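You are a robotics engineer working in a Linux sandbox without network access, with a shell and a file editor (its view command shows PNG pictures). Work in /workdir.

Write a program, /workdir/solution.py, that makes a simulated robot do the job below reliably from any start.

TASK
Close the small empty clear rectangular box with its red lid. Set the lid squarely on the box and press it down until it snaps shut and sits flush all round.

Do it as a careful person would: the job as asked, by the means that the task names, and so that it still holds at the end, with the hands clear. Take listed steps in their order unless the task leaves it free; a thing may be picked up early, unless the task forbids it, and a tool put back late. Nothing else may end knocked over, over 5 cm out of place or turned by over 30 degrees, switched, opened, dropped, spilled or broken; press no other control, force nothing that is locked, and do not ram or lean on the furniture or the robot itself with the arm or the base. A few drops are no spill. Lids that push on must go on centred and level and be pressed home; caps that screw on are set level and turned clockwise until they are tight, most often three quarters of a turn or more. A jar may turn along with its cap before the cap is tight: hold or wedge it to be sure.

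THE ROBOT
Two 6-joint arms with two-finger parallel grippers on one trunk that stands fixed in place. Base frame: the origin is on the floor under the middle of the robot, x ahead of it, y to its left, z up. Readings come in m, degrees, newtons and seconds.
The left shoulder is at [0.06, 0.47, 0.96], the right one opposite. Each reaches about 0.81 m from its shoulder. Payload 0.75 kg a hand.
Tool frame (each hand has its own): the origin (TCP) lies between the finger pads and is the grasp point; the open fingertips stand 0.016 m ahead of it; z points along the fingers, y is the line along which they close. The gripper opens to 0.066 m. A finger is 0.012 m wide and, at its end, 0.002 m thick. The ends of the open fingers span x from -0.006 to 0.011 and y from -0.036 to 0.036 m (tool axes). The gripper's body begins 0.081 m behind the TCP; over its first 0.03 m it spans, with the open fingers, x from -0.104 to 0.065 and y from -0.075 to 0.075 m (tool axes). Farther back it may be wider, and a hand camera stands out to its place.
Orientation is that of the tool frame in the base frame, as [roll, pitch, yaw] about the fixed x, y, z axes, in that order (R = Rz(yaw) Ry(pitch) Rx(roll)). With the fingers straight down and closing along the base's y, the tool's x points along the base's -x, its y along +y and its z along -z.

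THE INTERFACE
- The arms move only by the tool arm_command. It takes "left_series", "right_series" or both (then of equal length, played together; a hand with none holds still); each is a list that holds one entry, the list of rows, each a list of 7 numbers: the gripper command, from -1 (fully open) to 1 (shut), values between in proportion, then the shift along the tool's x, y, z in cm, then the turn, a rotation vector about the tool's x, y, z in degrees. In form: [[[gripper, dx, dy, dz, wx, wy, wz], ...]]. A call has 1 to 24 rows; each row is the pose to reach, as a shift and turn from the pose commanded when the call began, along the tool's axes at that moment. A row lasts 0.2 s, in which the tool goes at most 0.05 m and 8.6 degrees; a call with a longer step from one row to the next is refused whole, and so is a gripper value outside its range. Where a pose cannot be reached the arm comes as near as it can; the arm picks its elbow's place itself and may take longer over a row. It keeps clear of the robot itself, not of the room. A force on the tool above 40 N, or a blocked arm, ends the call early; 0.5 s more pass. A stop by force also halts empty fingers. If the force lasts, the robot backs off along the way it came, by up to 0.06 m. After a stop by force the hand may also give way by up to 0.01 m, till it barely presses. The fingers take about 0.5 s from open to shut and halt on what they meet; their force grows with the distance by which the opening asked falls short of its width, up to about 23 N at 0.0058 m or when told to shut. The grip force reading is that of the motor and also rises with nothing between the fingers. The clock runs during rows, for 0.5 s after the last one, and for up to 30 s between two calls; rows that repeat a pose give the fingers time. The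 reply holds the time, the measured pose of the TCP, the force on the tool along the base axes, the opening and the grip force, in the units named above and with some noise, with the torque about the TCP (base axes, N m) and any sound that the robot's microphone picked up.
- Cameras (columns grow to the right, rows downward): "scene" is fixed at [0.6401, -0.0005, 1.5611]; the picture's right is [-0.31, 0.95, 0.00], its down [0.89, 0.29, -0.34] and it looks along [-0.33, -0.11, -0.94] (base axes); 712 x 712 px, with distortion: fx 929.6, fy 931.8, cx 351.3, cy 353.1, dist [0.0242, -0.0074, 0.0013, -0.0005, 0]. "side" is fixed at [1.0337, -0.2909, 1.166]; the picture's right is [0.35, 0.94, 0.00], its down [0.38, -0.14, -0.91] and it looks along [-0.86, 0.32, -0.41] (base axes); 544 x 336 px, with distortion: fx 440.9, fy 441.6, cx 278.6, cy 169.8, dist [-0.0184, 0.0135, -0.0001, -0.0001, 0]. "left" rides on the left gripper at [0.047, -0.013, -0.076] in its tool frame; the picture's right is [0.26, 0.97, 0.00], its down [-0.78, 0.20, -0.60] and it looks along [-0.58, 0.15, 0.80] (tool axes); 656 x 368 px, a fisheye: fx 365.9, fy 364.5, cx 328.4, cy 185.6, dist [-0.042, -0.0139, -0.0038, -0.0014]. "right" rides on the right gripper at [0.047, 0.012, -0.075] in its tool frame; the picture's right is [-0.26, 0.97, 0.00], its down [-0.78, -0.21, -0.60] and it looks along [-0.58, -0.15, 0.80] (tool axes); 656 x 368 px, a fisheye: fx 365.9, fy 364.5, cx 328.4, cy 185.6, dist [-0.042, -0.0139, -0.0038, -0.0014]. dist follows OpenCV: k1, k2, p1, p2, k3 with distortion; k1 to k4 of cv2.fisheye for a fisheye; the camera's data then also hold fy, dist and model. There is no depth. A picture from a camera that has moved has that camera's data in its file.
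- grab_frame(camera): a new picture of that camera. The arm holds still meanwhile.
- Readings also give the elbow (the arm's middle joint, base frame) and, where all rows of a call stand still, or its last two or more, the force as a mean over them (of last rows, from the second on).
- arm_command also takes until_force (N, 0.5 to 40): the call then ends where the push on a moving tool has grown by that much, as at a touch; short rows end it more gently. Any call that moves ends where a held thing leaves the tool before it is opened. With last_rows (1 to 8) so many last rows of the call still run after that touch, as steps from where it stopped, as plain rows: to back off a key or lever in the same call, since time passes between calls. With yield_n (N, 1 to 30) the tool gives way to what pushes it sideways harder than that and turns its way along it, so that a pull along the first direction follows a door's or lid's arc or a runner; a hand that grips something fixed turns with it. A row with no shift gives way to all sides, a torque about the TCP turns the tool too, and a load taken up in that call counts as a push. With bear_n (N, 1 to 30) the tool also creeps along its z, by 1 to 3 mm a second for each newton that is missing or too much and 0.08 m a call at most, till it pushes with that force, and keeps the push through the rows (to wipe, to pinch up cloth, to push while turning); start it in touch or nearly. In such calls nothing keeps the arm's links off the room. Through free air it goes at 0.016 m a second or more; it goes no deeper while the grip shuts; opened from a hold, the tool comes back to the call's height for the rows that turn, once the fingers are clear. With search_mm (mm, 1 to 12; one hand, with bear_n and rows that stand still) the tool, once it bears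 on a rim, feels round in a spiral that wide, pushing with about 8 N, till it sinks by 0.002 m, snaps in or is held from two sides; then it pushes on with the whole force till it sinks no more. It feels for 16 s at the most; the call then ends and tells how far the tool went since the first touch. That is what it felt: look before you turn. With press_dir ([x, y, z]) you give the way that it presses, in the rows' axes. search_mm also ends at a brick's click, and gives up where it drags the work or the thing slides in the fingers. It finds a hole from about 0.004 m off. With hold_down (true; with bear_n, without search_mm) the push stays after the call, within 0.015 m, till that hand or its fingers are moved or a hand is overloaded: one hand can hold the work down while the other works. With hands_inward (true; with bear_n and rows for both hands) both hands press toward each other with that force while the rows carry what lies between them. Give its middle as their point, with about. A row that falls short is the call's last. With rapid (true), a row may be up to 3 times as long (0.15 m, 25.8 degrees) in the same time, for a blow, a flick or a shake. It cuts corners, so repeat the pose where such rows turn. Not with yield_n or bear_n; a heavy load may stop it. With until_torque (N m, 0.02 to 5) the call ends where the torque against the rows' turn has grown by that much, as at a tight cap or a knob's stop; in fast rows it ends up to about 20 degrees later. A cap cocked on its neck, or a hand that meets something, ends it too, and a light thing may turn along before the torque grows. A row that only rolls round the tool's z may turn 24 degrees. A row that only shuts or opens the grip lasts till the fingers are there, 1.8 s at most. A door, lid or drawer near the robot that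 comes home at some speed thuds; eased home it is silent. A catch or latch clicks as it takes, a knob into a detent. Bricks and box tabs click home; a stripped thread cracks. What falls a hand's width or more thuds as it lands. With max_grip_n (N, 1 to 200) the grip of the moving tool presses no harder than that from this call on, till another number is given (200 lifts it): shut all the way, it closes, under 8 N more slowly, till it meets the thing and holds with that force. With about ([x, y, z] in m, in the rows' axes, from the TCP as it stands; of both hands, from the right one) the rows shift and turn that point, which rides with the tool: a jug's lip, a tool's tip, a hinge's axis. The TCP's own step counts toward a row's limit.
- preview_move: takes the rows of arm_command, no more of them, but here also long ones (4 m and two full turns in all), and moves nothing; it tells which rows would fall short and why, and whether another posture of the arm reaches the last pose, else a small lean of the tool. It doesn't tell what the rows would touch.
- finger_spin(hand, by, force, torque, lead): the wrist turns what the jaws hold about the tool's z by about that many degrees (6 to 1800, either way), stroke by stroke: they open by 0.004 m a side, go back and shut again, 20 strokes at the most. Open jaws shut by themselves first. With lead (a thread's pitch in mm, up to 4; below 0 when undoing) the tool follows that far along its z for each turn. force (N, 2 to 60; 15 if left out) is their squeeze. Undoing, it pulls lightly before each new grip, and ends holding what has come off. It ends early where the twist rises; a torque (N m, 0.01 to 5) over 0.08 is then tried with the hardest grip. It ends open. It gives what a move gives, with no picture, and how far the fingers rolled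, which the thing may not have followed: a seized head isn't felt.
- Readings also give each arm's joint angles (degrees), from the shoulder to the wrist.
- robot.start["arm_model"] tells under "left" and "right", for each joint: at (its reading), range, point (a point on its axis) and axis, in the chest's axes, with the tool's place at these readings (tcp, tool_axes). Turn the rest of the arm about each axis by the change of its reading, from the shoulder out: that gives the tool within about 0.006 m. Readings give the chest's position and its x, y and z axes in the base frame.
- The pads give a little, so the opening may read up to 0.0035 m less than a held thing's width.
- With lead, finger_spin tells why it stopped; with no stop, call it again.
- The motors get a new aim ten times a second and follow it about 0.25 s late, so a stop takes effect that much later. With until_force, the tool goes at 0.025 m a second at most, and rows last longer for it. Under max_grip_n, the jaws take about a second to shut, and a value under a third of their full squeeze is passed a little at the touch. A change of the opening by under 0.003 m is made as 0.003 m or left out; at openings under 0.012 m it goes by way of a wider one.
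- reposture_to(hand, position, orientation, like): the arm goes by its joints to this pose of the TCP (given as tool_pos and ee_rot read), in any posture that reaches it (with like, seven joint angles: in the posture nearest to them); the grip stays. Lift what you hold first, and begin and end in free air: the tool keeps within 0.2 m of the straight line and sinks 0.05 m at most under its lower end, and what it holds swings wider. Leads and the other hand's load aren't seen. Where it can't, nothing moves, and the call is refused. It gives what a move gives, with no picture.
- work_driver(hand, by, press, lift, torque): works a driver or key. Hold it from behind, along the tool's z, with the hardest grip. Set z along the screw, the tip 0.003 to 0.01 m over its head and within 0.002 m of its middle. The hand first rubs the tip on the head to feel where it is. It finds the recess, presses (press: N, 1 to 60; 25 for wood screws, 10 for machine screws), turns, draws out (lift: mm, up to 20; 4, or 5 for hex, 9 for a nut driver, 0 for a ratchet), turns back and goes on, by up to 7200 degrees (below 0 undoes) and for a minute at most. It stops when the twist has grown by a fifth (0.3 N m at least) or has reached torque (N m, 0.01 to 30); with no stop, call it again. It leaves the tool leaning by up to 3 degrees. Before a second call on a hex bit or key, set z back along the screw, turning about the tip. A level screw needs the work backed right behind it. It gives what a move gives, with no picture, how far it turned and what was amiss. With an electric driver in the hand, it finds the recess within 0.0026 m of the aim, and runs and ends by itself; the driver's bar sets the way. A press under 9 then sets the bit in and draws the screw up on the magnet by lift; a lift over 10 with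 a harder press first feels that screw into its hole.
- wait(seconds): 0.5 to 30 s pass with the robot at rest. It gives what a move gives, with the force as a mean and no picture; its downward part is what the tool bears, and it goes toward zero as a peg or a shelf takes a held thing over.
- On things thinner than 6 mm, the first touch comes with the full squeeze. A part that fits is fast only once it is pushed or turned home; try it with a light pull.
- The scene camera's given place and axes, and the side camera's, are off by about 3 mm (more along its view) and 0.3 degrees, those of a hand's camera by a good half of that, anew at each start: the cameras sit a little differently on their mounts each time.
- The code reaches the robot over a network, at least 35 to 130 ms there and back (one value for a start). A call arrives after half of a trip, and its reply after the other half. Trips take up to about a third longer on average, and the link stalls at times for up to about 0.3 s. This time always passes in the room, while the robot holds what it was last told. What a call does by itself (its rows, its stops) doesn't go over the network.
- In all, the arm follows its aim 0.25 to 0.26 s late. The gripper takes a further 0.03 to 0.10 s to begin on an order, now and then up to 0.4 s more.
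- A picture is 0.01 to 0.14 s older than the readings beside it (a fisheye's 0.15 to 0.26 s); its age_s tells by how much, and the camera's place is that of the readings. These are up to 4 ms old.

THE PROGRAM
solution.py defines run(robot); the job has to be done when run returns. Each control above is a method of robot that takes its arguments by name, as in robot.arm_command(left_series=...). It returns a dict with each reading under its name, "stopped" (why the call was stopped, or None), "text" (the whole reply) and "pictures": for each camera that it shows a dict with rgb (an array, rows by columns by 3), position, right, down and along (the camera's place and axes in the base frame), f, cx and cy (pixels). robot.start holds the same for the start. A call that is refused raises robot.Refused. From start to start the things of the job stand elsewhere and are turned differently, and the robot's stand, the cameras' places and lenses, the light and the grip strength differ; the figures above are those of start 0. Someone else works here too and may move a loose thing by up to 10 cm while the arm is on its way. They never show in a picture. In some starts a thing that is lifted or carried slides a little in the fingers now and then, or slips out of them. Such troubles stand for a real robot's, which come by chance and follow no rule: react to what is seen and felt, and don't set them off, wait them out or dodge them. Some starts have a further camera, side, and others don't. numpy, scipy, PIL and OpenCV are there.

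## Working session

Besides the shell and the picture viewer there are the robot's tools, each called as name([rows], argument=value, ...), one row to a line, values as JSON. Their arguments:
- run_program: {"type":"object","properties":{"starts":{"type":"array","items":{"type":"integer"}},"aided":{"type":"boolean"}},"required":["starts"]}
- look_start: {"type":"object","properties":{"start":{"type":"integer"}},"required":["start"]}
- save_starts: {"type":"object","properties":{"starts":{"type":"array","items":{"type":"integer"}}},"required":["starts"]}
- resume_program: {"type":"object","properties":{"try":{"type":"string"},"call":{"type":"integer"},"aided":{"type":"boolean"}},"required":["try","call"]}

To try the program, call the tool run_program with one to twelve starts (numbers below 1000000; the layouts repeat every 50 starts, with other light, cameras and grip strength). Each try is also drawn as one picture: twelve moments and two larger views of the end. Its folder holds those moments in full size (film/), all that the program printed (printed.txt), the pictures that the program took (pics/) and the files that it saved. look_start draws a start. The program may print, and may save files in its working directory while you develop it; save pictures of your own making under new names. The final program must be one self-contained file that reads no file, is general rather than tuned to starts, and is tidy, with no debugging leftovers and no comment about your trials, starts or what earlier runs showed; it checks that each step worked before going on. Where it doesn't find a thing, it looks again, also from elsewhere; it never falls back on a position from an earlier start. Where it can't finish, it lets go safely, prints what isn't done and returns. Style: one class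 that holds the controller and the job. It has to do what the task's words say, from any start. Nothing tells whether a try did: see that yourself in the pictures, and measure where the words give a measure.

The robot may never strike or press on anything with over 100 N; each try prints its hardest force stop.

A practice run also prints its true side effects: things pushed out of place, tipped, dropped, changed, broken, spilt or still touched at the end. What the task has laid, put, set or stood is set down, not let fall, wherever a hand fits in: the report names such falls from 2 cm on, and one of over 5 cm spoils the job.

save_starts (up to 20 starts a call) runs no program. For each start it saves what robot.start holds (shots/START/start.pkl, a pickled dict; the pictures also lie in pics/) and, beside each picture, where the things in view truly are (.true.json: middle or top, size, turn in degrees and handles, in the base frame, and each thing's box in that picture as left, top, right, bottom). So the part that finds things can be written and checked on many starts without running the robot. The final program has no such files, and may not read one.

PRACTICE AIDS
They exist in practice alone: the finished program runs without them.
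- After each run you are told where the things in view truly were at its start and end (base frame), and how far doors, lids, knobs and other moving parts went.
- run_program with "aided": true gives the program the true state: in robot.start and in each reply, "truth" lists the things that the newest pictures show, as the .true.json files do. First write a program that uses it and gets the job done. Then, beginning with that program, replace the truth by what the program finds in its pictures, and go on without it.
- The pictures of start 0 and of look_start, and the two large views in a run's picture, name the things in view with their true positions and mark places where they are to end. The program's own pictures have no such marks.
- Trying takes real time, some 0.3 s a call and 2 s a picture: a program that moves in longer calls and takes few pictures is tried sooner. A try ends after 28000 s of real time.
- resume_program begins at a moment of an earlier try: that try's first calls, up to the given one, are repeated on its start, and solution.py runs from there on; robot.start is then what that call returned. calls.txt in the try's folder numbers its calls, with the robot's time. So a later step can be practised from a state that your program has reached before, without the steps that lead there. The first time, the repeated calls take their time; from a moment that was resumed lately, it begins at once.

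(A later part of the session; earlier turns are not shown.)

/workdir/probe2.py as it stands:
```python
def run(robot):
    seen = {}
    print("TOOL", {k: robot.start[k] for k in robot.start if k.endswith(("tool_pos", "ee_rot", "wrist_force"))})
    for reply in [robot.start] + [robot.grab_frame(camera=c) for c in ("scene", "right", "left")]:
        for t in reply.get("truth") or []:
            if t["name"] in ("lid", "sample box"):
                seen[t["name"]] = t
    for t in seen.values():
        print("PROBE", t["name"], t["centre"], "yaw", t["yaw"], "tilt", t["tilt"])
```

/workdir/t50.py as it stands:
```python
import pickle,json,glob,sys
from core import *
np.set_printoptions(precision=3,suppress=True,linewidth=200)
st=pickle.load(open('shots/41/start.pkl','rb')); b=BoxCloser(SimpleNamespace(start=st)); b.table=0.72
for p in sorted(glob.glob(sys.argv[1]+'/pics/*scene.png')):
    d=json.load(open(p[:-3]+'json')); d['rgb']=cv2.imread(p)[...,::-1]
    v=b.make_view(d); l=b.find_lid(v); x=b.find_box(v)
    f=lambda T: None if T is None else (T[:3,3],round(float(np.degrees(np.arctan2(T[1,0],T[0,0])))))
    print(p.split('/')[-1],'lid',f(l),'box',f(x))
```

run_program(starts=[1336,1337,1338,1339,1340,1341,1342,1343,1344,1345,1346,1347])

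```text
start 1336: the program ran to its end; ended at 97 s after 57 calls; force stops 0; side effects: none; picture: runs/104_start1336/film.png
truly, at the start (base frame, m): sample box middle [0.438, 0.098, 0.75], turned -111.0 degrees; lid middle [0.45, -0.1, 0.738], turned 180.0 degrees
truly, at the end (base frame, m): sample box middle [0.441, 0.105, 0.75], turned -110.0 degrees; lid middle [0.441, 0.105, 0.779], turned -110.0 degrees
truly, parts that move: kitchen scale tare button slides from 0 (shut) to 2 (open) mm: -0 at the start, -0 to -0 on the way, -0 at the end
The box is shut.

start 1337: the program ran to its end; ended at 161 s after 100 calls; force stops 0; side effects: none; picture: runs/104_start1337/film.png
truly, at the start (base frame, m): sample box middle [0.431, 0.13, 0.75], turned 148.0 degrees; storage box middle [0.494, 0.416, 0.788], turned -129.0 degrees; lid middle [0.53, -0.177, 0.738], turned -135.0 degrees; kitchen scale middle [0.75, 0.021, 0.729], turned -45.0 degrees
truly, at the end (base frame, m): sample box middle [0.442, 0.119, 0.75], turned 148.0 degrees; storage box middle [0.494, 0.416, 0.788], turned -129.0 degrees; plastic dish middle [0.399, 0.724, 0.739], turned -135.0 degrees; lid middle [0.442, 0.119, 0.779], turned -32.0 degrees
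truly, parts that move: burred cord lock plunger slides from 0 (shut) to 3 (open) mm: -0 at the start, -0 to -0 on the way, -0 at the end; black cord lock plunger slides from 0 (shut) to 3 (open) mm: -0 at the start, -0 to -0 on the way, -0 at the end; kitchen scale tare button slides from 0 (shut) to 2 (open) mm: -0 at the start, -0 to -0 on the way, -0 at the end
The box is shut.

start 1338: the program ran to its end; ended at 93 s after 57 calls; force stops 0; side effects: none; picture: runs/104_start1338/film.png
truly, at the start (base frame, m): sample box middle [0.41, 0.1, 0.75], turned -135.0 degrees; lid middle [0.53, -0.177, 0.738], turned -135.0 degrees; storage box middle [0.494, 0.416, 0.788], turned -129.0 degrees; kitchen scale tare button middle [0.728, -0.078, 0.739], slid to -0.0 (shut 0.0, open 0.002)
truly, at the end (base frame, m): sample box middle [0.422, 0.108, 0.75], turned -134.0 degrees; storage box middle [0.494, 0.416, 0.788], turned -129.0 degrees; plastic dish middle [0.399, 0.724, 0.739], turned -135.0 degrees; lid middle [0.422, 0.108, 0.779], turned -134.0 degrees
truly, parts that move: kitchen scale tare button slides from 0 (shut) to 2 (open) mm: -0 at the start, -0 to -0 on the way, -0 at the end
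The box is shut.

start 1339: the program ran to its end; ended at 97 s after 57 calls; force stops 0; side effects: none; picture: runs/104_start1339/film.png
truly, at the start (base frame, m): sample box middle [0.456, 0.076, 0.75], turned 47.0 degrees; lid middle [0.566, -0.141, 0.738], turned -135.0 degrees
truly, at the end (base frame, m): sample box middle [0.469, 0.08, 0.75], turned 48.0 degrees; storage box middle [0.529, 0.451, 0.788], turned -129.0 degrees; plastic dish middle [0.435, 0.759, 0.739], turned -135.0 degrees
truly, parts that move: kitchen scale tare button slides from 0 (shut) to 2 (open) mm: -0 at the start, -0 to -0 on the way, -0 at the end
The box is shut.

start 1340: the program ran to its end; ended at 193 s after 121 calls; force stops 0; side effects: none; picture: runs/104_start1340/film.png
truly, at the start (base frame, m): sample box middle [0.537, 0.15, 0.75], turned -160.0 degrees; lid middle [0.53, -0.106, 0.738], turned -135.0 degrees; storage box middle [0.494, 0.486, 0.788], turned -129.0 degrees
truly, at the end (base frame, m): sample box middle [0.552, 0.158, 0.75], turned -159.0 degrees; storage box middle [0.494, 0.486, 0.788], turned -129.0 degrees; lid middle [0.552, 0.158, 0.779], turned 20.0 degrees
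truly, parts that move: kitchen scale tare button slides from 0 (shut) to 2 (open) mm: -0 at the start, -0 to -0 on the way, -0 at the end
Trouble: the right arm was stopped: stopped in row 5 (right hand): the held thing left the tool; the commanded pose is now the measured one
The box is shut.

start 1341: the program ran to its end; ended at 164 s after 96 calls; force stops 0; side effects: none; picture: runs/104_start1341/film.png
truly, at the start (base frame, m): sample box middle [0.588, 0.098, 0.75], turned -134.0 degrees; lid middle [0.53, -0.177, 0.738], turned -135.0 degrees; storage box middle [0.494, 0.416, 0.788], turned -129.0 degrees; kitchen scale tare button middle [0.728, -0.078, 0.739], slid to -0.0 (shut 0.0, open 0.002)
truly, at the end (base frame, m): sample box middle [0.574, 0.166, 0.75], turned -134.0 degrees; storage box middle [0.494, 0.416, 0.788], turned -129.0 degrees; lid middle [0.574, 0.166, 0.779], turned 46.0 degrees
truly, parts that move: kitchen scale tare button slides from 0 (shut) to 2 (open) mm: -0 at the start, -0 to -0 on the way, -0 at the end
Trouble: the rim was not seen below the hand
The box is shut.

start 1342: the program ran to its end; ended at 95 s after 59 calls; force stops 0; side effects: none; picture: runs/104_start1342/film.png
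truly, at the start (base frame, m): sample box middle [0.432, 0.043, 0.75], turned 54.0 degrees; lid middle [0.601, -0.177, 0.738], turned -135.0 degrees; storage box middle [0.564, 0.416, 0.788], turned -129.0 degrees
truly, at the end (base frame, m): sample box middle [0.438, 0.05, 0.75], turned 55.0 degrees; storage box middle [0.564, 0.416, 0.788], turned -129.0 degrees; plastic dish middle [0.47, 0.724, 0.739], turned -135.0 degrees
truly, parts that move: kitchen scale tare button slides from 0 (shut) to 2 (open) mm: -0 at the start, -0 to -0 on the way, -0 at the end
The box is shut.

start 1343: the program ran to its end; ended at 146 s after 91 calls; force stops 0; side effects: none; picture: runs/104_start1343/film.png
truly, at the start (base frame, m): sample box middle [0.605, 0.139, 0.75], turned 7.0 degrees; cord lock middle [0.36, 0.75, 0.73], turned -125.0 degrees; cord lock middle [0.383, 0.755, 0.73], turned 15.0 degrees; plastic dish middle [0.399, 0.724, 0.739], turned -135.0 degrees; burred cord lock middle [0.372, 0.673, 0.73], turned -50.0 degrees; cord lock without plunger middle [0.398, 0.741, 0.73], turned -95.0 degrees; cord lock middle [0.397, 0.781, 0.73], turned 65.0 degrees; burred cord lock middle [0.423, 0.72, 0.73], turned -87.0 degrees; cord lock middle [0.422, 0.756, 0.73], turned -165.0 degrees; burred cord lock middle [0.444, 0.76, 0.73], turned -105.0 degrees; lid middle [0.53, -0.177, 0.738], turned -135.0 degrees; cord lock middle [0.453, 0.745, 0.73], turned -145.0 degrees; cord lock middle [0.449, 0.697, 0.73], turned -53.0 degrees; cord lock middle [0.456, 0.728, 0.73], turned 5.0 degrees; cord lock middle [0.456, 0.712, 0.73], turned -173.0 degrees; table label middle [0.593, 0.852, 0.72], turned -106.0 degrees
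truly, at the end (base frame, m): sample box middle [0.615, 0.14, 0.75], turned 8.0 degrees; storage box middle [0.493, 0.416, 0.788], turned -129.0 degrees; burred cord lock middle [0.372, 0.673, 0.73], turned -50.0 degrees; cord lock middle [0.449, 0.697, 0.73], turned -53.0 degrees; plastic dish middle [0.399, 0.724, 0.739], turned -135.0 degrees; burred cord lock middle [0.423, 0.72, 0.73], turned -87.0 degrees; cord lock middle [0.456, 0.712, 0.73], turned -173.0 degrees; cord lock without plunger middle [0.398, 0.741, 0.73], turned -95.0 degrees; cord lock middle [0.36, 0.75, 0.73], turned -125.0 degrees; cord lock middle [0.456, 0.728, 0.73], turned 5.0 degrees; cord lock middle [0.383, 0.755, 0.73], turned 15.0 degrees; cord lock middle [0.453, 0.745, 0.73], turned -145.0 degrees; cord lock middle [0.422, 0.756, 0.73], turned -165.0 degrees; burred cord lock middle [0.444, 0.76, 0.73], turned -105.0 degrees
truly, parts that move: kitchen scale tare button slides from 0 (shut) to 2 (open) mm: -0 at the start, -0 to -0 on the way, -0 at the end
The box is shut.

start 1344: the program ran to its end; ended at 315 s after 177 calls; force stops 1, the hardest at 40 N; side effects: none; picture: runs/104_start1344/film.png
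truly, at the start (base frame, m): sample box middle [0.513, 0.106, 0.75], turned -114.0 degrees; lid middle [0.53, -0.106, 0.738], turned -135.0 degrees; storage box middle [0.494, 0.486, 0.788], turned -129.0 degrees; kitchen scale tare button middle [0.728, -0.008, 0.739], slid to -0.0 (shut 0.0, open 0.002)
truly, at the end (base frame, m): sample box middle [0.516, 0.095, 0.75], turned -120.0 degrees; storage box middle [0.494, 0.486, 0.788], turned -129.0 degrees
truly, parts that move: kitchen scale tare button slides from 0 (shut) to 2 (open) mm: -0 at the start, -0 to -0 on the way, -0 at the end
Trouble: the right arm was stopped: stopped in row 1 (right hand): the force on the tool passed its limit at 40 N (the readings are from after the stop); the commanded pose is now the measured one
Trouble: the rim was not seen below the hand
Trouble: the rim was not seen below the hand
Trouble: the right arm was stopped: stopped in row 6 (right hand): the held thing left the tool; the commanded pose is now the measured one
Trouble: the right arm was stopped: stopped in row 7 (right hand): the held thing left the tool; the commanded pose is now the measured one
The box is shut.

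start 1345: the program ran to its end; ended at 108 s after 64 calls; force stops 0; side effects: none; picture: runs/104_start1345/film.png
truly, at the start (base frame, m): sample box middle [0.376, 0.011, 0.75], turned 159.0 degrees; lid middle [0.53, -0.177, 0.738], turned -135.0 degrees; storage box middle [0.494, 0.416, 0.788], turned -129.0 degrees
truly, at the end (base frame, m): sample box middle [0.388, 0.017, 0.75], turned 160.0 degrees; storage box middle [0.494, 0.416, 0.788], turned -129.0 degrees; cord lock middle [0.45, 0.697, 0.73], turned -53.0 degrees; plastic dish middle [0.399, 0.724, 0.739], turned -135.0 degrees; burred cord lock middle [0.423, 0.72, 0.73], turned -87.0 degrees; cord lock without plunger middle [0.399, 0.741, 0.73], turned -95.0 degrees; cord lock middle [0.36, 0.75, 0.73], turned -125.0 degrees; cord lock middle [0.456, 0.728, 0.73], turned 5.0 degrees; cord lock middle [0.383, 0.755, 0.73], turned 15.0 degrees; cord lock middle [0.453, 0.745, 0.73], turned -145.0 degrees; cord lock middle [0.422, 0.756, 0.73], turned -165.0 degrees; burred cord lock middle [0.444, 0.76, 0.73], turned -105.0 degrees; cord lock middle [0.397, 0.781, 0.73], turned 65.0 degrees
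truly, parts that move: kitchen scale tare button slides from 0 (shut) to 2 (open) mm: -0 at the start, -0 to -0 on the way, -0 at the end
The box is shut.

start 1346: the program ran to its end; ended at 94 s after 55 calls; force stops 0; side effects: none; picture: runs/104_start1346/film.png
truly, at the start (base frame, m): sample box middle [0.442, 0.038, 0.75], turned -128.0 degrees; storage box middle [0.493, 0.487, 0.788], turned -129.0 degrees; lid middle [0.53, -0.106, 0.738], turned -135.0 degrees; kitchen scale middle [0.75, 0.092, 0.729], turned -45.0 degrees
truly, at the end (base frame, m): sample box middle [0.451, 0.043, 0.75], turned -127.0 degrees; storage box middle [0.493, 0.487, 0.788], turned -129.0 degrees
truly, parts that move: kitchen scale tare button slides from 0 (shut) to 2 (open) mm: -0 at the start, -0 to -0 on the way, -0 at the end
The box is shut.

start 1347: the program ran to its end; ended at 251 s after 156 calls; force stops 0; side effects: none; picture: runs/104_start1347/film.png
truly, at the start (base frame, m): sample box middle [0.489, 0.043, 0.75], turned 11.0 degrees; lid middle [0.566, -0.141, 0.738], turned -135.0 degrees
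truly, at the end (base frame, m): sample box middle [0.5, 0.042, 0.75], turned 12.0 degrees; storage box middle [0.529, 0.451, 0.788], turned -129.0 degrees; plastic dish middle [0.434, 0.759, 0.739], turned -135.0 degrees
truly, parts that move: kitchen scale tare button slides from 0 (shut) to 2 (open) mm: -0 at the start, -0 to -0 on the way, -0 at the end
Trouble: the right arm was stopped: stopped in row 8 (right hand): the held thing left the tool; the commanded pose is now the measured one
Trouble: the right arm was stopped: stopped in row 8 (right hand): the held thing left the tool; the commanded pose is now the measured one
Trouble: the right arm was stopped: stopped in row 9 (right hand): the held thing left the tool; the commanded pose is now the measured one
The box is shut.
```

View /workdir/runs/104_start1344/film.png

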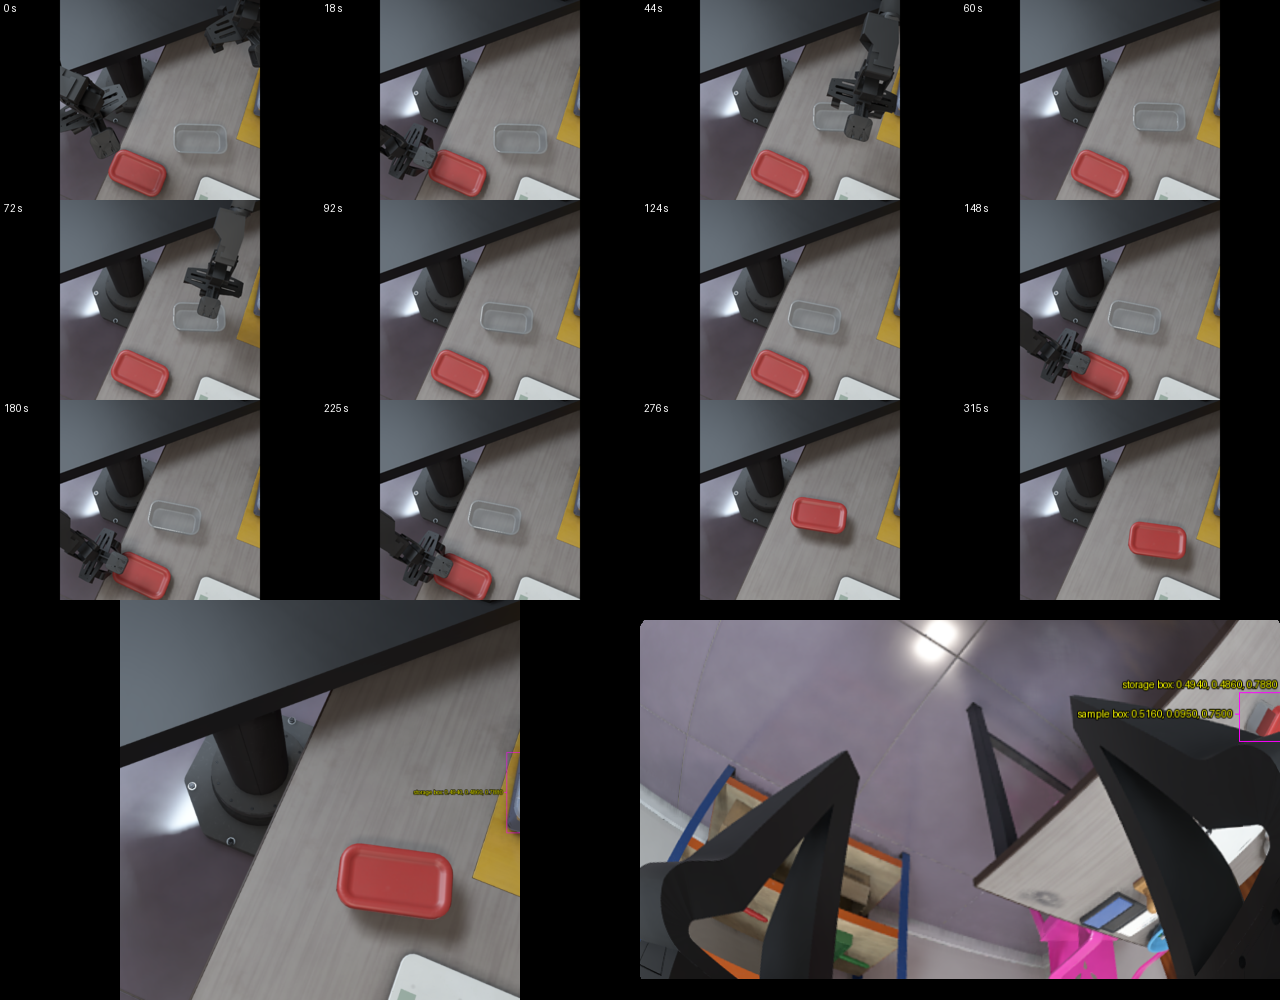

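View /workdir/runs/104_start1347/film.png

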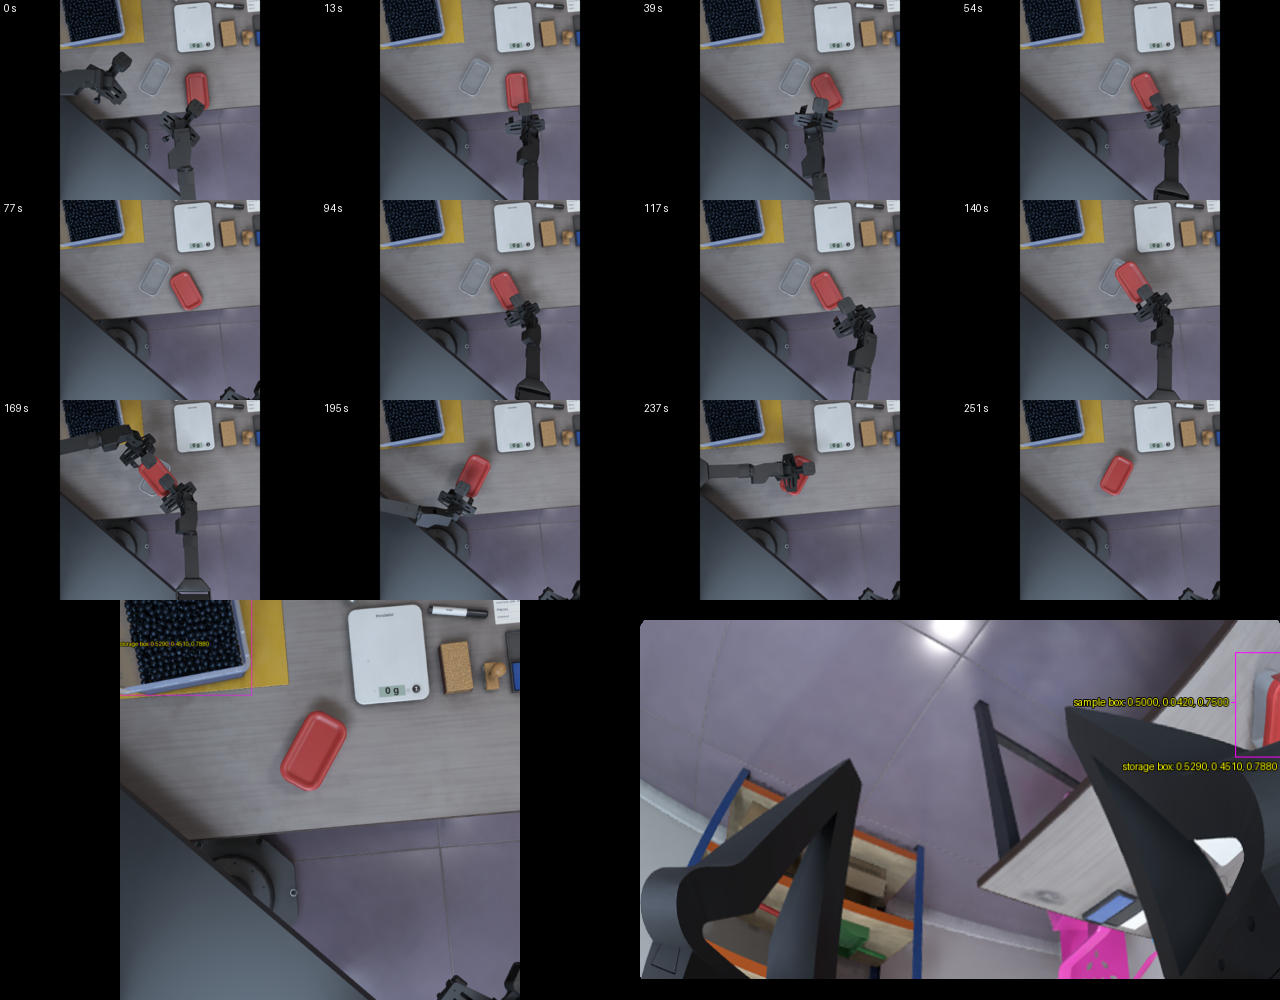

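```bash
cd /workdir; cmp solution.py final_d.py && echo same; for s in 1340 1341 1344 1347; do echo == $s; python3 t50.py runs/104_start$s; grep -n -i -E 'stop|left the' runs/104_start$s/calls.txt | head; done
```

```text
same
== 1340
000_scene.png lid (array([ 0.528, -0.108,  0.73 ]), 45) box (array([0.536, 0.149, 0.774]), 21)
004_scene.png lid (array([ 0.528, -0.108,  0.73 ]), 45) box (array([0.536, 0.149, 0.773]), 20)
033_scene.png lid (array([ 0.528, -0.109,  0.73 ]), 46) box (array([0.536, 0.149, 0.774]), 20)
062_scene.png lid None box (array([0.536, 0.149, 0.774]), 20)
103_scene.png lid None box None
126_scene.png lid (array([0.547, 0.158, 0.775]), 21) box None
147_scene.png lid (array([0.55 , 0.157, 0.774]), 21) box None
== 1341
000_scene.png lid (array([ 0.523, -0.178,  0.727]), 45) box (array([0.581, 0.098, 0.771]), 47)
004_scene.png lid (array([ 0.523, -0.178,  0.727]), 45) box (array([0.581, 0.098, 0.771]), 47)
012_scene.png lid (array([ 0.523, -0.178,  0.727]), 45) box (array([0.56 , 0.16 , 0.772]), 47)
013_scene.png lid (array([ 0.523, -0.178,  0.727]), 45) box (array([0.56 , 0.16 , 0.772]), 47)
041_scene.png lid None box (array([0.56 , 0.158, 0.775]), 47)
080_scene.png lid None box None
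101_scene.png lid (array([0.564, 0.167, 0.772]), 46) box None
117_scene.png lid (array([0.566, 0.166, 0.771]), 46) box None
== 1344
000_scene.png lid (array([ 0.534, -0.105,  0.734]), 45) box (array([0.517, 0.108, 0.775]), 66)
004_scene.png lid (array([ 0.534, -0.105,  0.734]), 45) box (array([0.517, 0.108, 0.775]), 66)
024_scene.png lid (array([ 0.538, -0.098,  0.734]), 44) box (array([0.517, 0.108, 0.775]), 66)
034_scene.png lid (array([ 0.538, -0.098,  0.734]), 44) box (array([0.454, 0.134, 0.776]), 66)
035_scene.png lid (array([ 0.538, -0.098,  0.734]), 44) box (array([0.454, 0.134, 0.775]), 66)
043_scene.png lid (array([ 0.538, -0.098,  0.734]), 44) box (array([0.454, 0.134, 0.776]), 66)
044_scene.png lid (array([ 0.538, -0.098,  0.734]), 44) box (array([0.454, 0.134, 0.775]), 66)
062_scene.png lid (array([ 0.538, -0.098,  0.734]), 44) box (array([0.442, 0.097, 0.775]), 60)
063_scene.png lid (array([ 0.538, -0.098,  0.734]), 44) box (array([0.442, 0.097, 0.775]), 60)
081_scene.png lid (array([ 0.538, -0.098,  0.734]), 44) box (array([0.427, 0.063, 0.775]), 56)
082_scene.png lid (array([ 0.538, -0.098,  0.734]), 44) box (array([0.427, 0.063, 0.776]), 56)
109_scene.png lid (array([ 0.545, -0.096,  0.734]), 44) box (array([0.427, 0.063, 0.776]), 56)
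135_scene.png lid (array([ 0.552, -0.095,  0.734]), 43) box (array([0.427, 0.063, 0.775]), 56)
164_scene.png lid None box None
186_scene.png lid (array([0.426, 0.076, 0.778]), 58) box None
208_scene.png lid (array([0.519, 0.097, 0.775]), 60) box None
== 1347
000_scene.png lid (array([ 0.567, -0.139,  0.731]), 45) box (array([0.489, 0.047, 0.774]), 11)
004_scene.png lid (array([ 0.567, -0.139,  0.729]), 45) box (array([0.489, 0.047, 0.773]), 12)
032_scene.png lid (array([ 0.535, -0.103,  0.729]), 67) box (array([0.489, 0.047, 0.772]), 12)
059_scene.png lid (array([ 0.536, -0.098,  0.729]), 68) box (array([0.489, 0.047, 0.774]), 12)
085_scene.png lid (array([ 0.538, -0.1  ,  0.729]), 69) box (array([0.489, 0.047, 0.773]), 12)
111_scene.png lid None box None
151_scene.png lid None box None
169_scene.png lid (array([0.499, 0.047, 0.772]), 11) box None
185_scene.png lid (array([0.5  , 0.045, 0.771]), 11) box None
```

```bash
cd /workdir && head -24 runs/104_start1344/calls.txt; ls runs/104_start1344/pics | grep png | head -14 | tr '\n' ' '; echo; head -30 runs/104_start1347/calls.txt
```

```text
1 3.0 s arm_command
2 5.9 s arm_command
3 6.0 s grab_frame
4 11.6 s arm_command
5 14.1 s arm_command
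6 14.2 s grab_frame
7 16.4 s arm_command
8 16.5 s grab_frame
9 18.2 s arm_command
10 19.8 s arm_command
11 19.9 s grab_frame
12 21.7 s arm_command
13 23.5 s arm_command
14 25.1 s arm_command
15 26.0 s arm_command
16 28.2 s arm_command
17 30.0 s arm_command
18 32.9 s arm_command
19 33.0 s grab_frame
20 38.4 s arm_command
21 40.2 s arm_command
22 40.4 s grab_frame
23 42.0 s arm_command
24 42.1 s grab_frame
000_left.png 000_right.png 000_scene.png 000_side.png 004_scene.png 008_right.png 010_right.png 014_right.png 024_scene.png 028_left.png 030_left.png 034_scene.png 035_scene.png 039_left.png 
1 2.8 s arm_command
2 6.0 s arm_command
3 6.0 s grab_frame
4 10.4 s arm_command
5 12.8 s arm_command
6 12.8 s grab_frame
7 15.0 s arm_command
8 15.1 s grab_frame
9 17.1 s arm_command
10 18.7 s arm_command
11 18.8 s grab_frame
12 20.2 s arm_command
13 22.0 s arm_command
14 23.6 s arm_command
15 25.3 s arm_command
16 25.4 s grab_frame
17 27.4 s arm_command
18 27.5 s grab_frame
19 30.1 s arm_command
20 30.2 s grab_frame
21 32.8 s arm_command
22 34.9 s arm_command
23 36.9 s arm_command
24 38.7 s arm_command
25 42.2 s arm_command
26 42.3 s grab_frame
27 46.4 s arm_command
28 48.8 s arm_command
29 48.9 s grab_frame
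30 50.9 s arm_command
```

```bash
cd /workdir && cat > probe4.py <<'E'
def run(robot):
    print("TEXT", robot.start["text"][:1200] if "text" in robot.start else None)
    seen = {}
    for reply in [robot.start] + [robot.grab_frame(camera=c) for c in ("scene", "right")]:
        for t in reply.get("truth") or []:
            if t["name"] in ("lid", "sample box"):
                seen[t["name"]] = t
    for t in seen.values():
        print("PROBE", t["name"], t["centre"], "yaw", t["yaw"], "tilt", t["tilt"])
E
echo ok
```

```text
ok
```

```bash
cd /workdir && cp probe2.py solution.py
```

```text
(no output)
```

resume_program(try="runs/104_start1344", call=13, aided=true)

```text
start 1344: the program ran to its end; ended at 24 s after 3 calls; force stops 0; side effects: none; picture: runs/105_start1344/film.png
truly, at the start (base frame, m): sample box middle [0.513, 0.106, 0.75], turned -114.0 degrees; lid middle [0.53, -0.106, 0.738], turned -135.0 degrees; storage box middle [0.494, 0.486, 0.788], turned -129.0 degrees; kitchen scale tare button middle [0.728, -0.008, 0.739], slid to -0.0 (shut 0.0, open 0.002)
truly, at the end (base frame, m): sample box middle [0.513, 0.106, 0.75], turned -114.0 degrees; lid middle [0.53, -0.106, 0.738], turned -135.0 degrees; storage box middle [0.494, 0.486, 0.788], turned -129.0 degrees; kitchen scale tare button middle [0.728, -0.008, 0.739], slid to -0.0 (shut 0.0, open 0.002); sanding block middle [0.824, -0.046, 0.735], turned -133.0 degrees; kitchen scale middle [0.75, 0.092, 0.729], turned -45.0 degrees; rubber stamp middle [0.863, -0.12, 0.759], turned -135.0 degrees; burred cord lock middle [0.373, 0.744, 0.73], turned -50.0 degrees; cord lock middle [0.45, 0.767, 0.73], turned -53.0 degrees
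truly, parts that move: kitchen scale tare button slides from 0 (shut) to 2 (open) mm: -0 at the start, -0 to -0 on the way, -0 at the end
TOOL {'left_tool_pos': [0.3268, 0.4514, 1.0222], 'left_ee_rot': [-179.4, 0.6, -179.9], 'left_wrist_force': [6.6, -1.6, -1.4], 'right_tool_pos': [0.4668, -0.1686, 0.737], 'right_ee_rot': [178.1, 25.8, -139.3], 'right_wrist_force': [-16.8, -12.9, 11.2]}
PROBE sample box [0.513, 0.106, 0.75] yaw -114.0 tilt 0
PROBE lid [0.53, -0.106, 0.738] yaw -135.0 tilt 0
```

resume_program(try="runs/104_start1344", call=14, aided=true)

```text
start 1344: the program ran to its end; ended at 26 s after 3 calls; force stops 0; side effects: none; picture: runs/106_start1344/film.png
truly, at the start (base frame, m): sample box middle [0.513, 0.106, 0.75], turned -114.0 degrees; lid middle [0.53, -0.106, 0.738], turned -135.0 degrees; storage box middle [0.494, 0.486, 0.788], turned -129.0 degrees; kitchen scale tare button middle [0.728, -0.008, 0.739], slid to -0.0 (shut 0.0, open 0.002)
truly, at the end (base frame, m): sample box middle [0.513, 0.106, 0.75], turned -114.0 degrees; lid middle [0.53, -0.106, 0.738], turned -135.0 degrees; storage box middle [0.494, 0.486, 0.788], turned -129.0 degrees; kitchen scale tare button middle [0.728, -0.008, 0.739], slid to -0.0 (shut 0.0, open 0.002); sanding block middle [0.824, -0.046, 0.735], turned -133.0 degrees; kitchen scale middle [0.75, 0.092, 0.729], turned -45.0 degrees; rubber stamp middle [0.863, -0.12, 0.759], turned -135.0 degrees; burred cord lock middle [0.373, 0.744, 0.73], turned -50.0 degrees; cord lock middle [0.45, 0.767, 0.73], turned -53.0 degrees
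truly, parts that move: kitchen scale tare button slides from 0 (shut) to 2 (open) mm: -0 at the start, -0 to -0 on the way, -0 at the end
TOOL {'left_tool_pos': [0.3267, 0.4514, 1.0223], 'left_ee_rot': [-179.4, 0.6, -179.9], 'left_wrist_force': [6.3, -1.5, -1.5], 'right_tool_pos': [0.4674, -0.1682, 0.7369], 'right_ee_rot': [178.4, 25.8, -138.5], 'right_wrist_force': [-24.9, -20.6, 22.6]}
PROBE sample box [0.513, 0.106, 0.75] yaw -114.0 tilt 0
PROBE lid [0.53, -0.106, 0.738] yaw -135.0 tilt 0
```

resume_program(try="runs/104_start1344", call=15, aided=true)

```text
start 1344: the program ran to its end; ended at 26 s after 3 calls; force stops 1, the hardest at 40 N; side effects: none; picture: runs/107_start1344/film.png
truly, at the start (base frame, m): sample box middle [0.513, 0.106, 0.75], turned -114.0 degrees; lid middle [0.53, -0.106, 0.738], turned -135.0 degrees; storage box middle [0.494, 0.486, 0.788], turned -129.0 degrees; kitchen scale tare button middle [0.728, -0.008, 0.739], slid to -0.0 (shut 0.0, open 0.002)
truly, at the end (base frame, m): sample box middle [0.513, 0.106, 0.75], turned -114.0 degrees; lid middle [0.53, -0.106, 0.738], turned -135.0 degrees; storage box middle [0.494, 0.486, 0.788], turned -129.0 degrees; kitchen scale tare button middle [0.728, -0.008, 0.739], slid to -0.0 (shut 0.0, open 0.002); sanding block middle [0.824, -0.046, 0.735], turned -133.0 degrees; kitchen scale middle [0.75, 0.092, 0.729], turned -45.0 degrees; rubber stamp middle [0.863, -0.12, 0.759], turned -135.0 degrees; burred cord lock middle [0.373, 0.744, 0.73], turned -50.0 degrees; cord lock middle [0.45, 0.767, 0.73], turned -53.0 degrees
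truly, parts that move: kitchen scale tare button slides from 0 (shut) to 2 (open) mm: -0 at the start, -0 to -0 on the way, -0 at the end
TOOL {'left_tool_pos': [0.3261, 0.4515, 1.0223], 'left_ee_rot': [-179.4, 0.5, -179.9], 'left_wrist_force': [-3.8, -0.8, -4.9], 'right_tool_pos': [0.4685, -0.1699, 0.7372], 'right_ee_rot': [178.5, 25.6, -138.6], 'right_wrist_force': [-1.3, -2.6, 1.7]}
PROBE sample box [0.513, 0.106, 0.75] yaw -114.0 tilt 0
PROBE lid [0.53, -0.106, 0.738] yaw -135.0 tilt 0
```

resume_program(try="runs/104_start1347", call=20, aided=true)

```text
start 1347: the program ran to its end; ended at 31 s after 3 calls; force stops 0; side effects: sample box/cap is still touched; picture: runs/108_start1347/film.png
truly, at the start (base frame, m): sample box middle [0.489, 0.043, 0.75], turned 11.0 degrees; lid middle [0.566, -0.141, 0.738], turned -135.0 degrees
truly, at the end (base frame, m): sample box middle [0.489, 0.043, 0.75], turned 11.0 degrees; lid middle [0.568, -0.14, 0.853], turned -135.0 degrees; kitchen scale tare button middle [0.763, -0.043, 0.739], slid to -0.0 (shut 0.0, open 0.002); storage box middle [0.529, 0.451, 0.788], turned -129.0 degrees; sanding block middle [0.859, -0.081, 0.735], turned -133.0 degrees; kitchen scale middle [0.785, 0.057, 0.729], turned -45.0 degrees; burred cord lock middle [0.408, 0.708, 0.73], turned -50.0 degrees; rubber stamp middle [0.898, -0.155, 0.759], turned -135.0 degrees; plastic dish middle [0.434, 0.759, 0.739], turned -135.0 degrees; burred cord lock middle [0.458, 0.755, 0.73], turned -87.0 degrees
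truly, parts that move: kitchen scale tare button slides from 0 (shut) to 2 (open) mm: -0 at the start, -0 to -0 on the way, -0 at the end
TOOL {'left_tool_pos': [0.3266, 0.4508, 1.0214], 'left_ee_rot': [-179.0, 1.2, 180.0], 'left_wrist_force': [3.6, -2.1, -0.2], 'right_tool_pos': [0.5077, -0.2011, 0.8314], 'right_ee_rot': [176.3, 29.7, -138.3], 'right_wrist_force': [11.0, 6.4, -5.2]}
PROBE sample box [0.489, 0.043, 0.75] yaw 11.0 tilt 0
PROBE lid [0.568, -0.14, 0.853] yaw -135.0 tilt 11
```

```bash
cd /workdir && cp final_d.py solution.py
```

```text
(no output)
```

```bash
cd /workdir && cp stub.py solution.py && echo normal > mode.txt
```

```text
(no output)
```

run_program(starts=[1347,1344], aided=true)

```text
start 1347: the program ran to its end; ended at 96 s after 58 calls; force stops 0; side effects: none; picture: runs/109_start1347/film.png
truly, at the start (base frame, m): sample box middle [0.489, 0.043, 0.75], turned 11.0 degrees; lid middle [0.566, -0.141, 0.738], turned -135.0 degrees
truly, at the end (base frame, m): sample box middle [0.503, 0.04, 0.75], turned 12.0 degrees; storage box middle [0.529, 0.451, 0.788], turned -129.0 degrees; plastic dish middle [0.434, 0.759, 0.739], turned -135.0 degrees
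truly, parts that move: kitchen scale tare button slides from 0 (shut) to 2 (open) mm: -0 at the start, -0 to -0 on the way, -0 at the end

start 1344: the program ran to its end; ended at 98 s after 58 calls; force stops 0; side effects: none; picture: runs/109_start1344/film.png
truly, at the start (base frame, m): sample box middle [0.513, 0.106, 0.75], turned -114.0 degrees; lid middle [0.53, -0.106, 0.738], turned -135.0 degrees; storage box middle [0.494, 0.486, 0.788], turned -129.0 degrees; kitchen scale tare button middle [0.728, -0.008, 0.739], slid to -0.0 (shut 0.0, open 0.002)
truly, at the end (base frame, m): sample box middle [0.515, 0.119, 0.75], turned -113.0 degrees; storage box middle [0.494, 0.486, 0.788], turned -129.0 degrees; lid middle [0.515, 0.119, 0.779], turned -113.0 degrees
truly, parts that move: kitchen scale tare button slides from 0 (shut) to 2 (open) mm: -0 at the start, -0 to -0 on the way, -0 at the end
```

```bash
cd /workdir && cp final_d.py solution.py; for r in $(ls -d runs/109_*); do echo $r; grep -vE '^\s*$' $r/printed.txt | grep -E '^== (take|put|press|pull|hand)|held:|Trouble|^The box|Not done' | cut -c1-150; done
```

```text
runs/109_start1344
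== take call 3 t 6.1 right [ 0.5338 -0.1046  0.7336] rpy [ 0.   0.  45.2] 26 0.0 0.003
  held: tip front [-80.3   0.5  -4.7] rot [ -0.1 -26.1  -1.9] gap 0.0488
  held: tip front [-80.    0.1  -5.2] rot [  0.2 -26.3  -1.9] gap 0.0488
== put call 18 t 29.8 right [0.5166 0.1083 0.7726] rpy [ 0.  0. 66.]
  held: tip front [-80.2   0.4  -5.1] rot [ -0.1 -26.1  -2.1] gap 0.0488
  held: tip front [-79.5   0.   -5.5] rot [ -0.1 -26.3  -2. ] gap 0.0488
  held: tip front [-79.5   0.1  -5.7] rot [ -0.1 -26.3  -2. ] gap 0.0488
  held: tip front [-79.3   0.3  -5.8] rot [ -0.2 -26.4  -2.1] gap 0.0488
  held: tip front [-79.4   0.1  -5.8] rot [ -0.2 -26.3  -2. ] gap 0.0488
== press call 43 t 71.0
The box is shut.
runs/109_start1347
== take call 3 t 6.2 right [ 0.567  -0.1386  0.7285] rpy [ 0.   0.  45.2] 22 0.0 0.003
  held: tip front [-80.3   1.1  -5.8] rot [  0.  -22.1   0.5] gap 0.049
  held: tip front [-81.    0.4  -0.7] rot [ -0.1 -25.2   0.3] gap 0.049
== put call 20 t 30.6 right [0.4891 0.047  0.7651] rpy [ 0.   0.  11.6]
  held: tip front [-80.5   0.   -1.4] rot [  0.1 -25.5   0.6] gap 0.049
  held: tip front [-80.7   0.1  -1.1] rot [ -0.2 -25.5   0.4] gap 0.049
  held: tip front [-80.8   0.5  -1.1] rot [ -0.3 -25.7   0.5] gap 0.049
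  held: tip front [-81.    0.1  -1.3] rot [ -0.2 -25.7   0.7] gap 0.049
  held: tip front [-80.9   0.3  -1.2] rot [ -0.1 -25.7   0.6] gap 0.049
== press call 43 t 69.0
The box is shut.
```

```bash
cd /workdir && cp final_d.py solution.py && cmp solution.py core.py && echo same
```

```text
same
```

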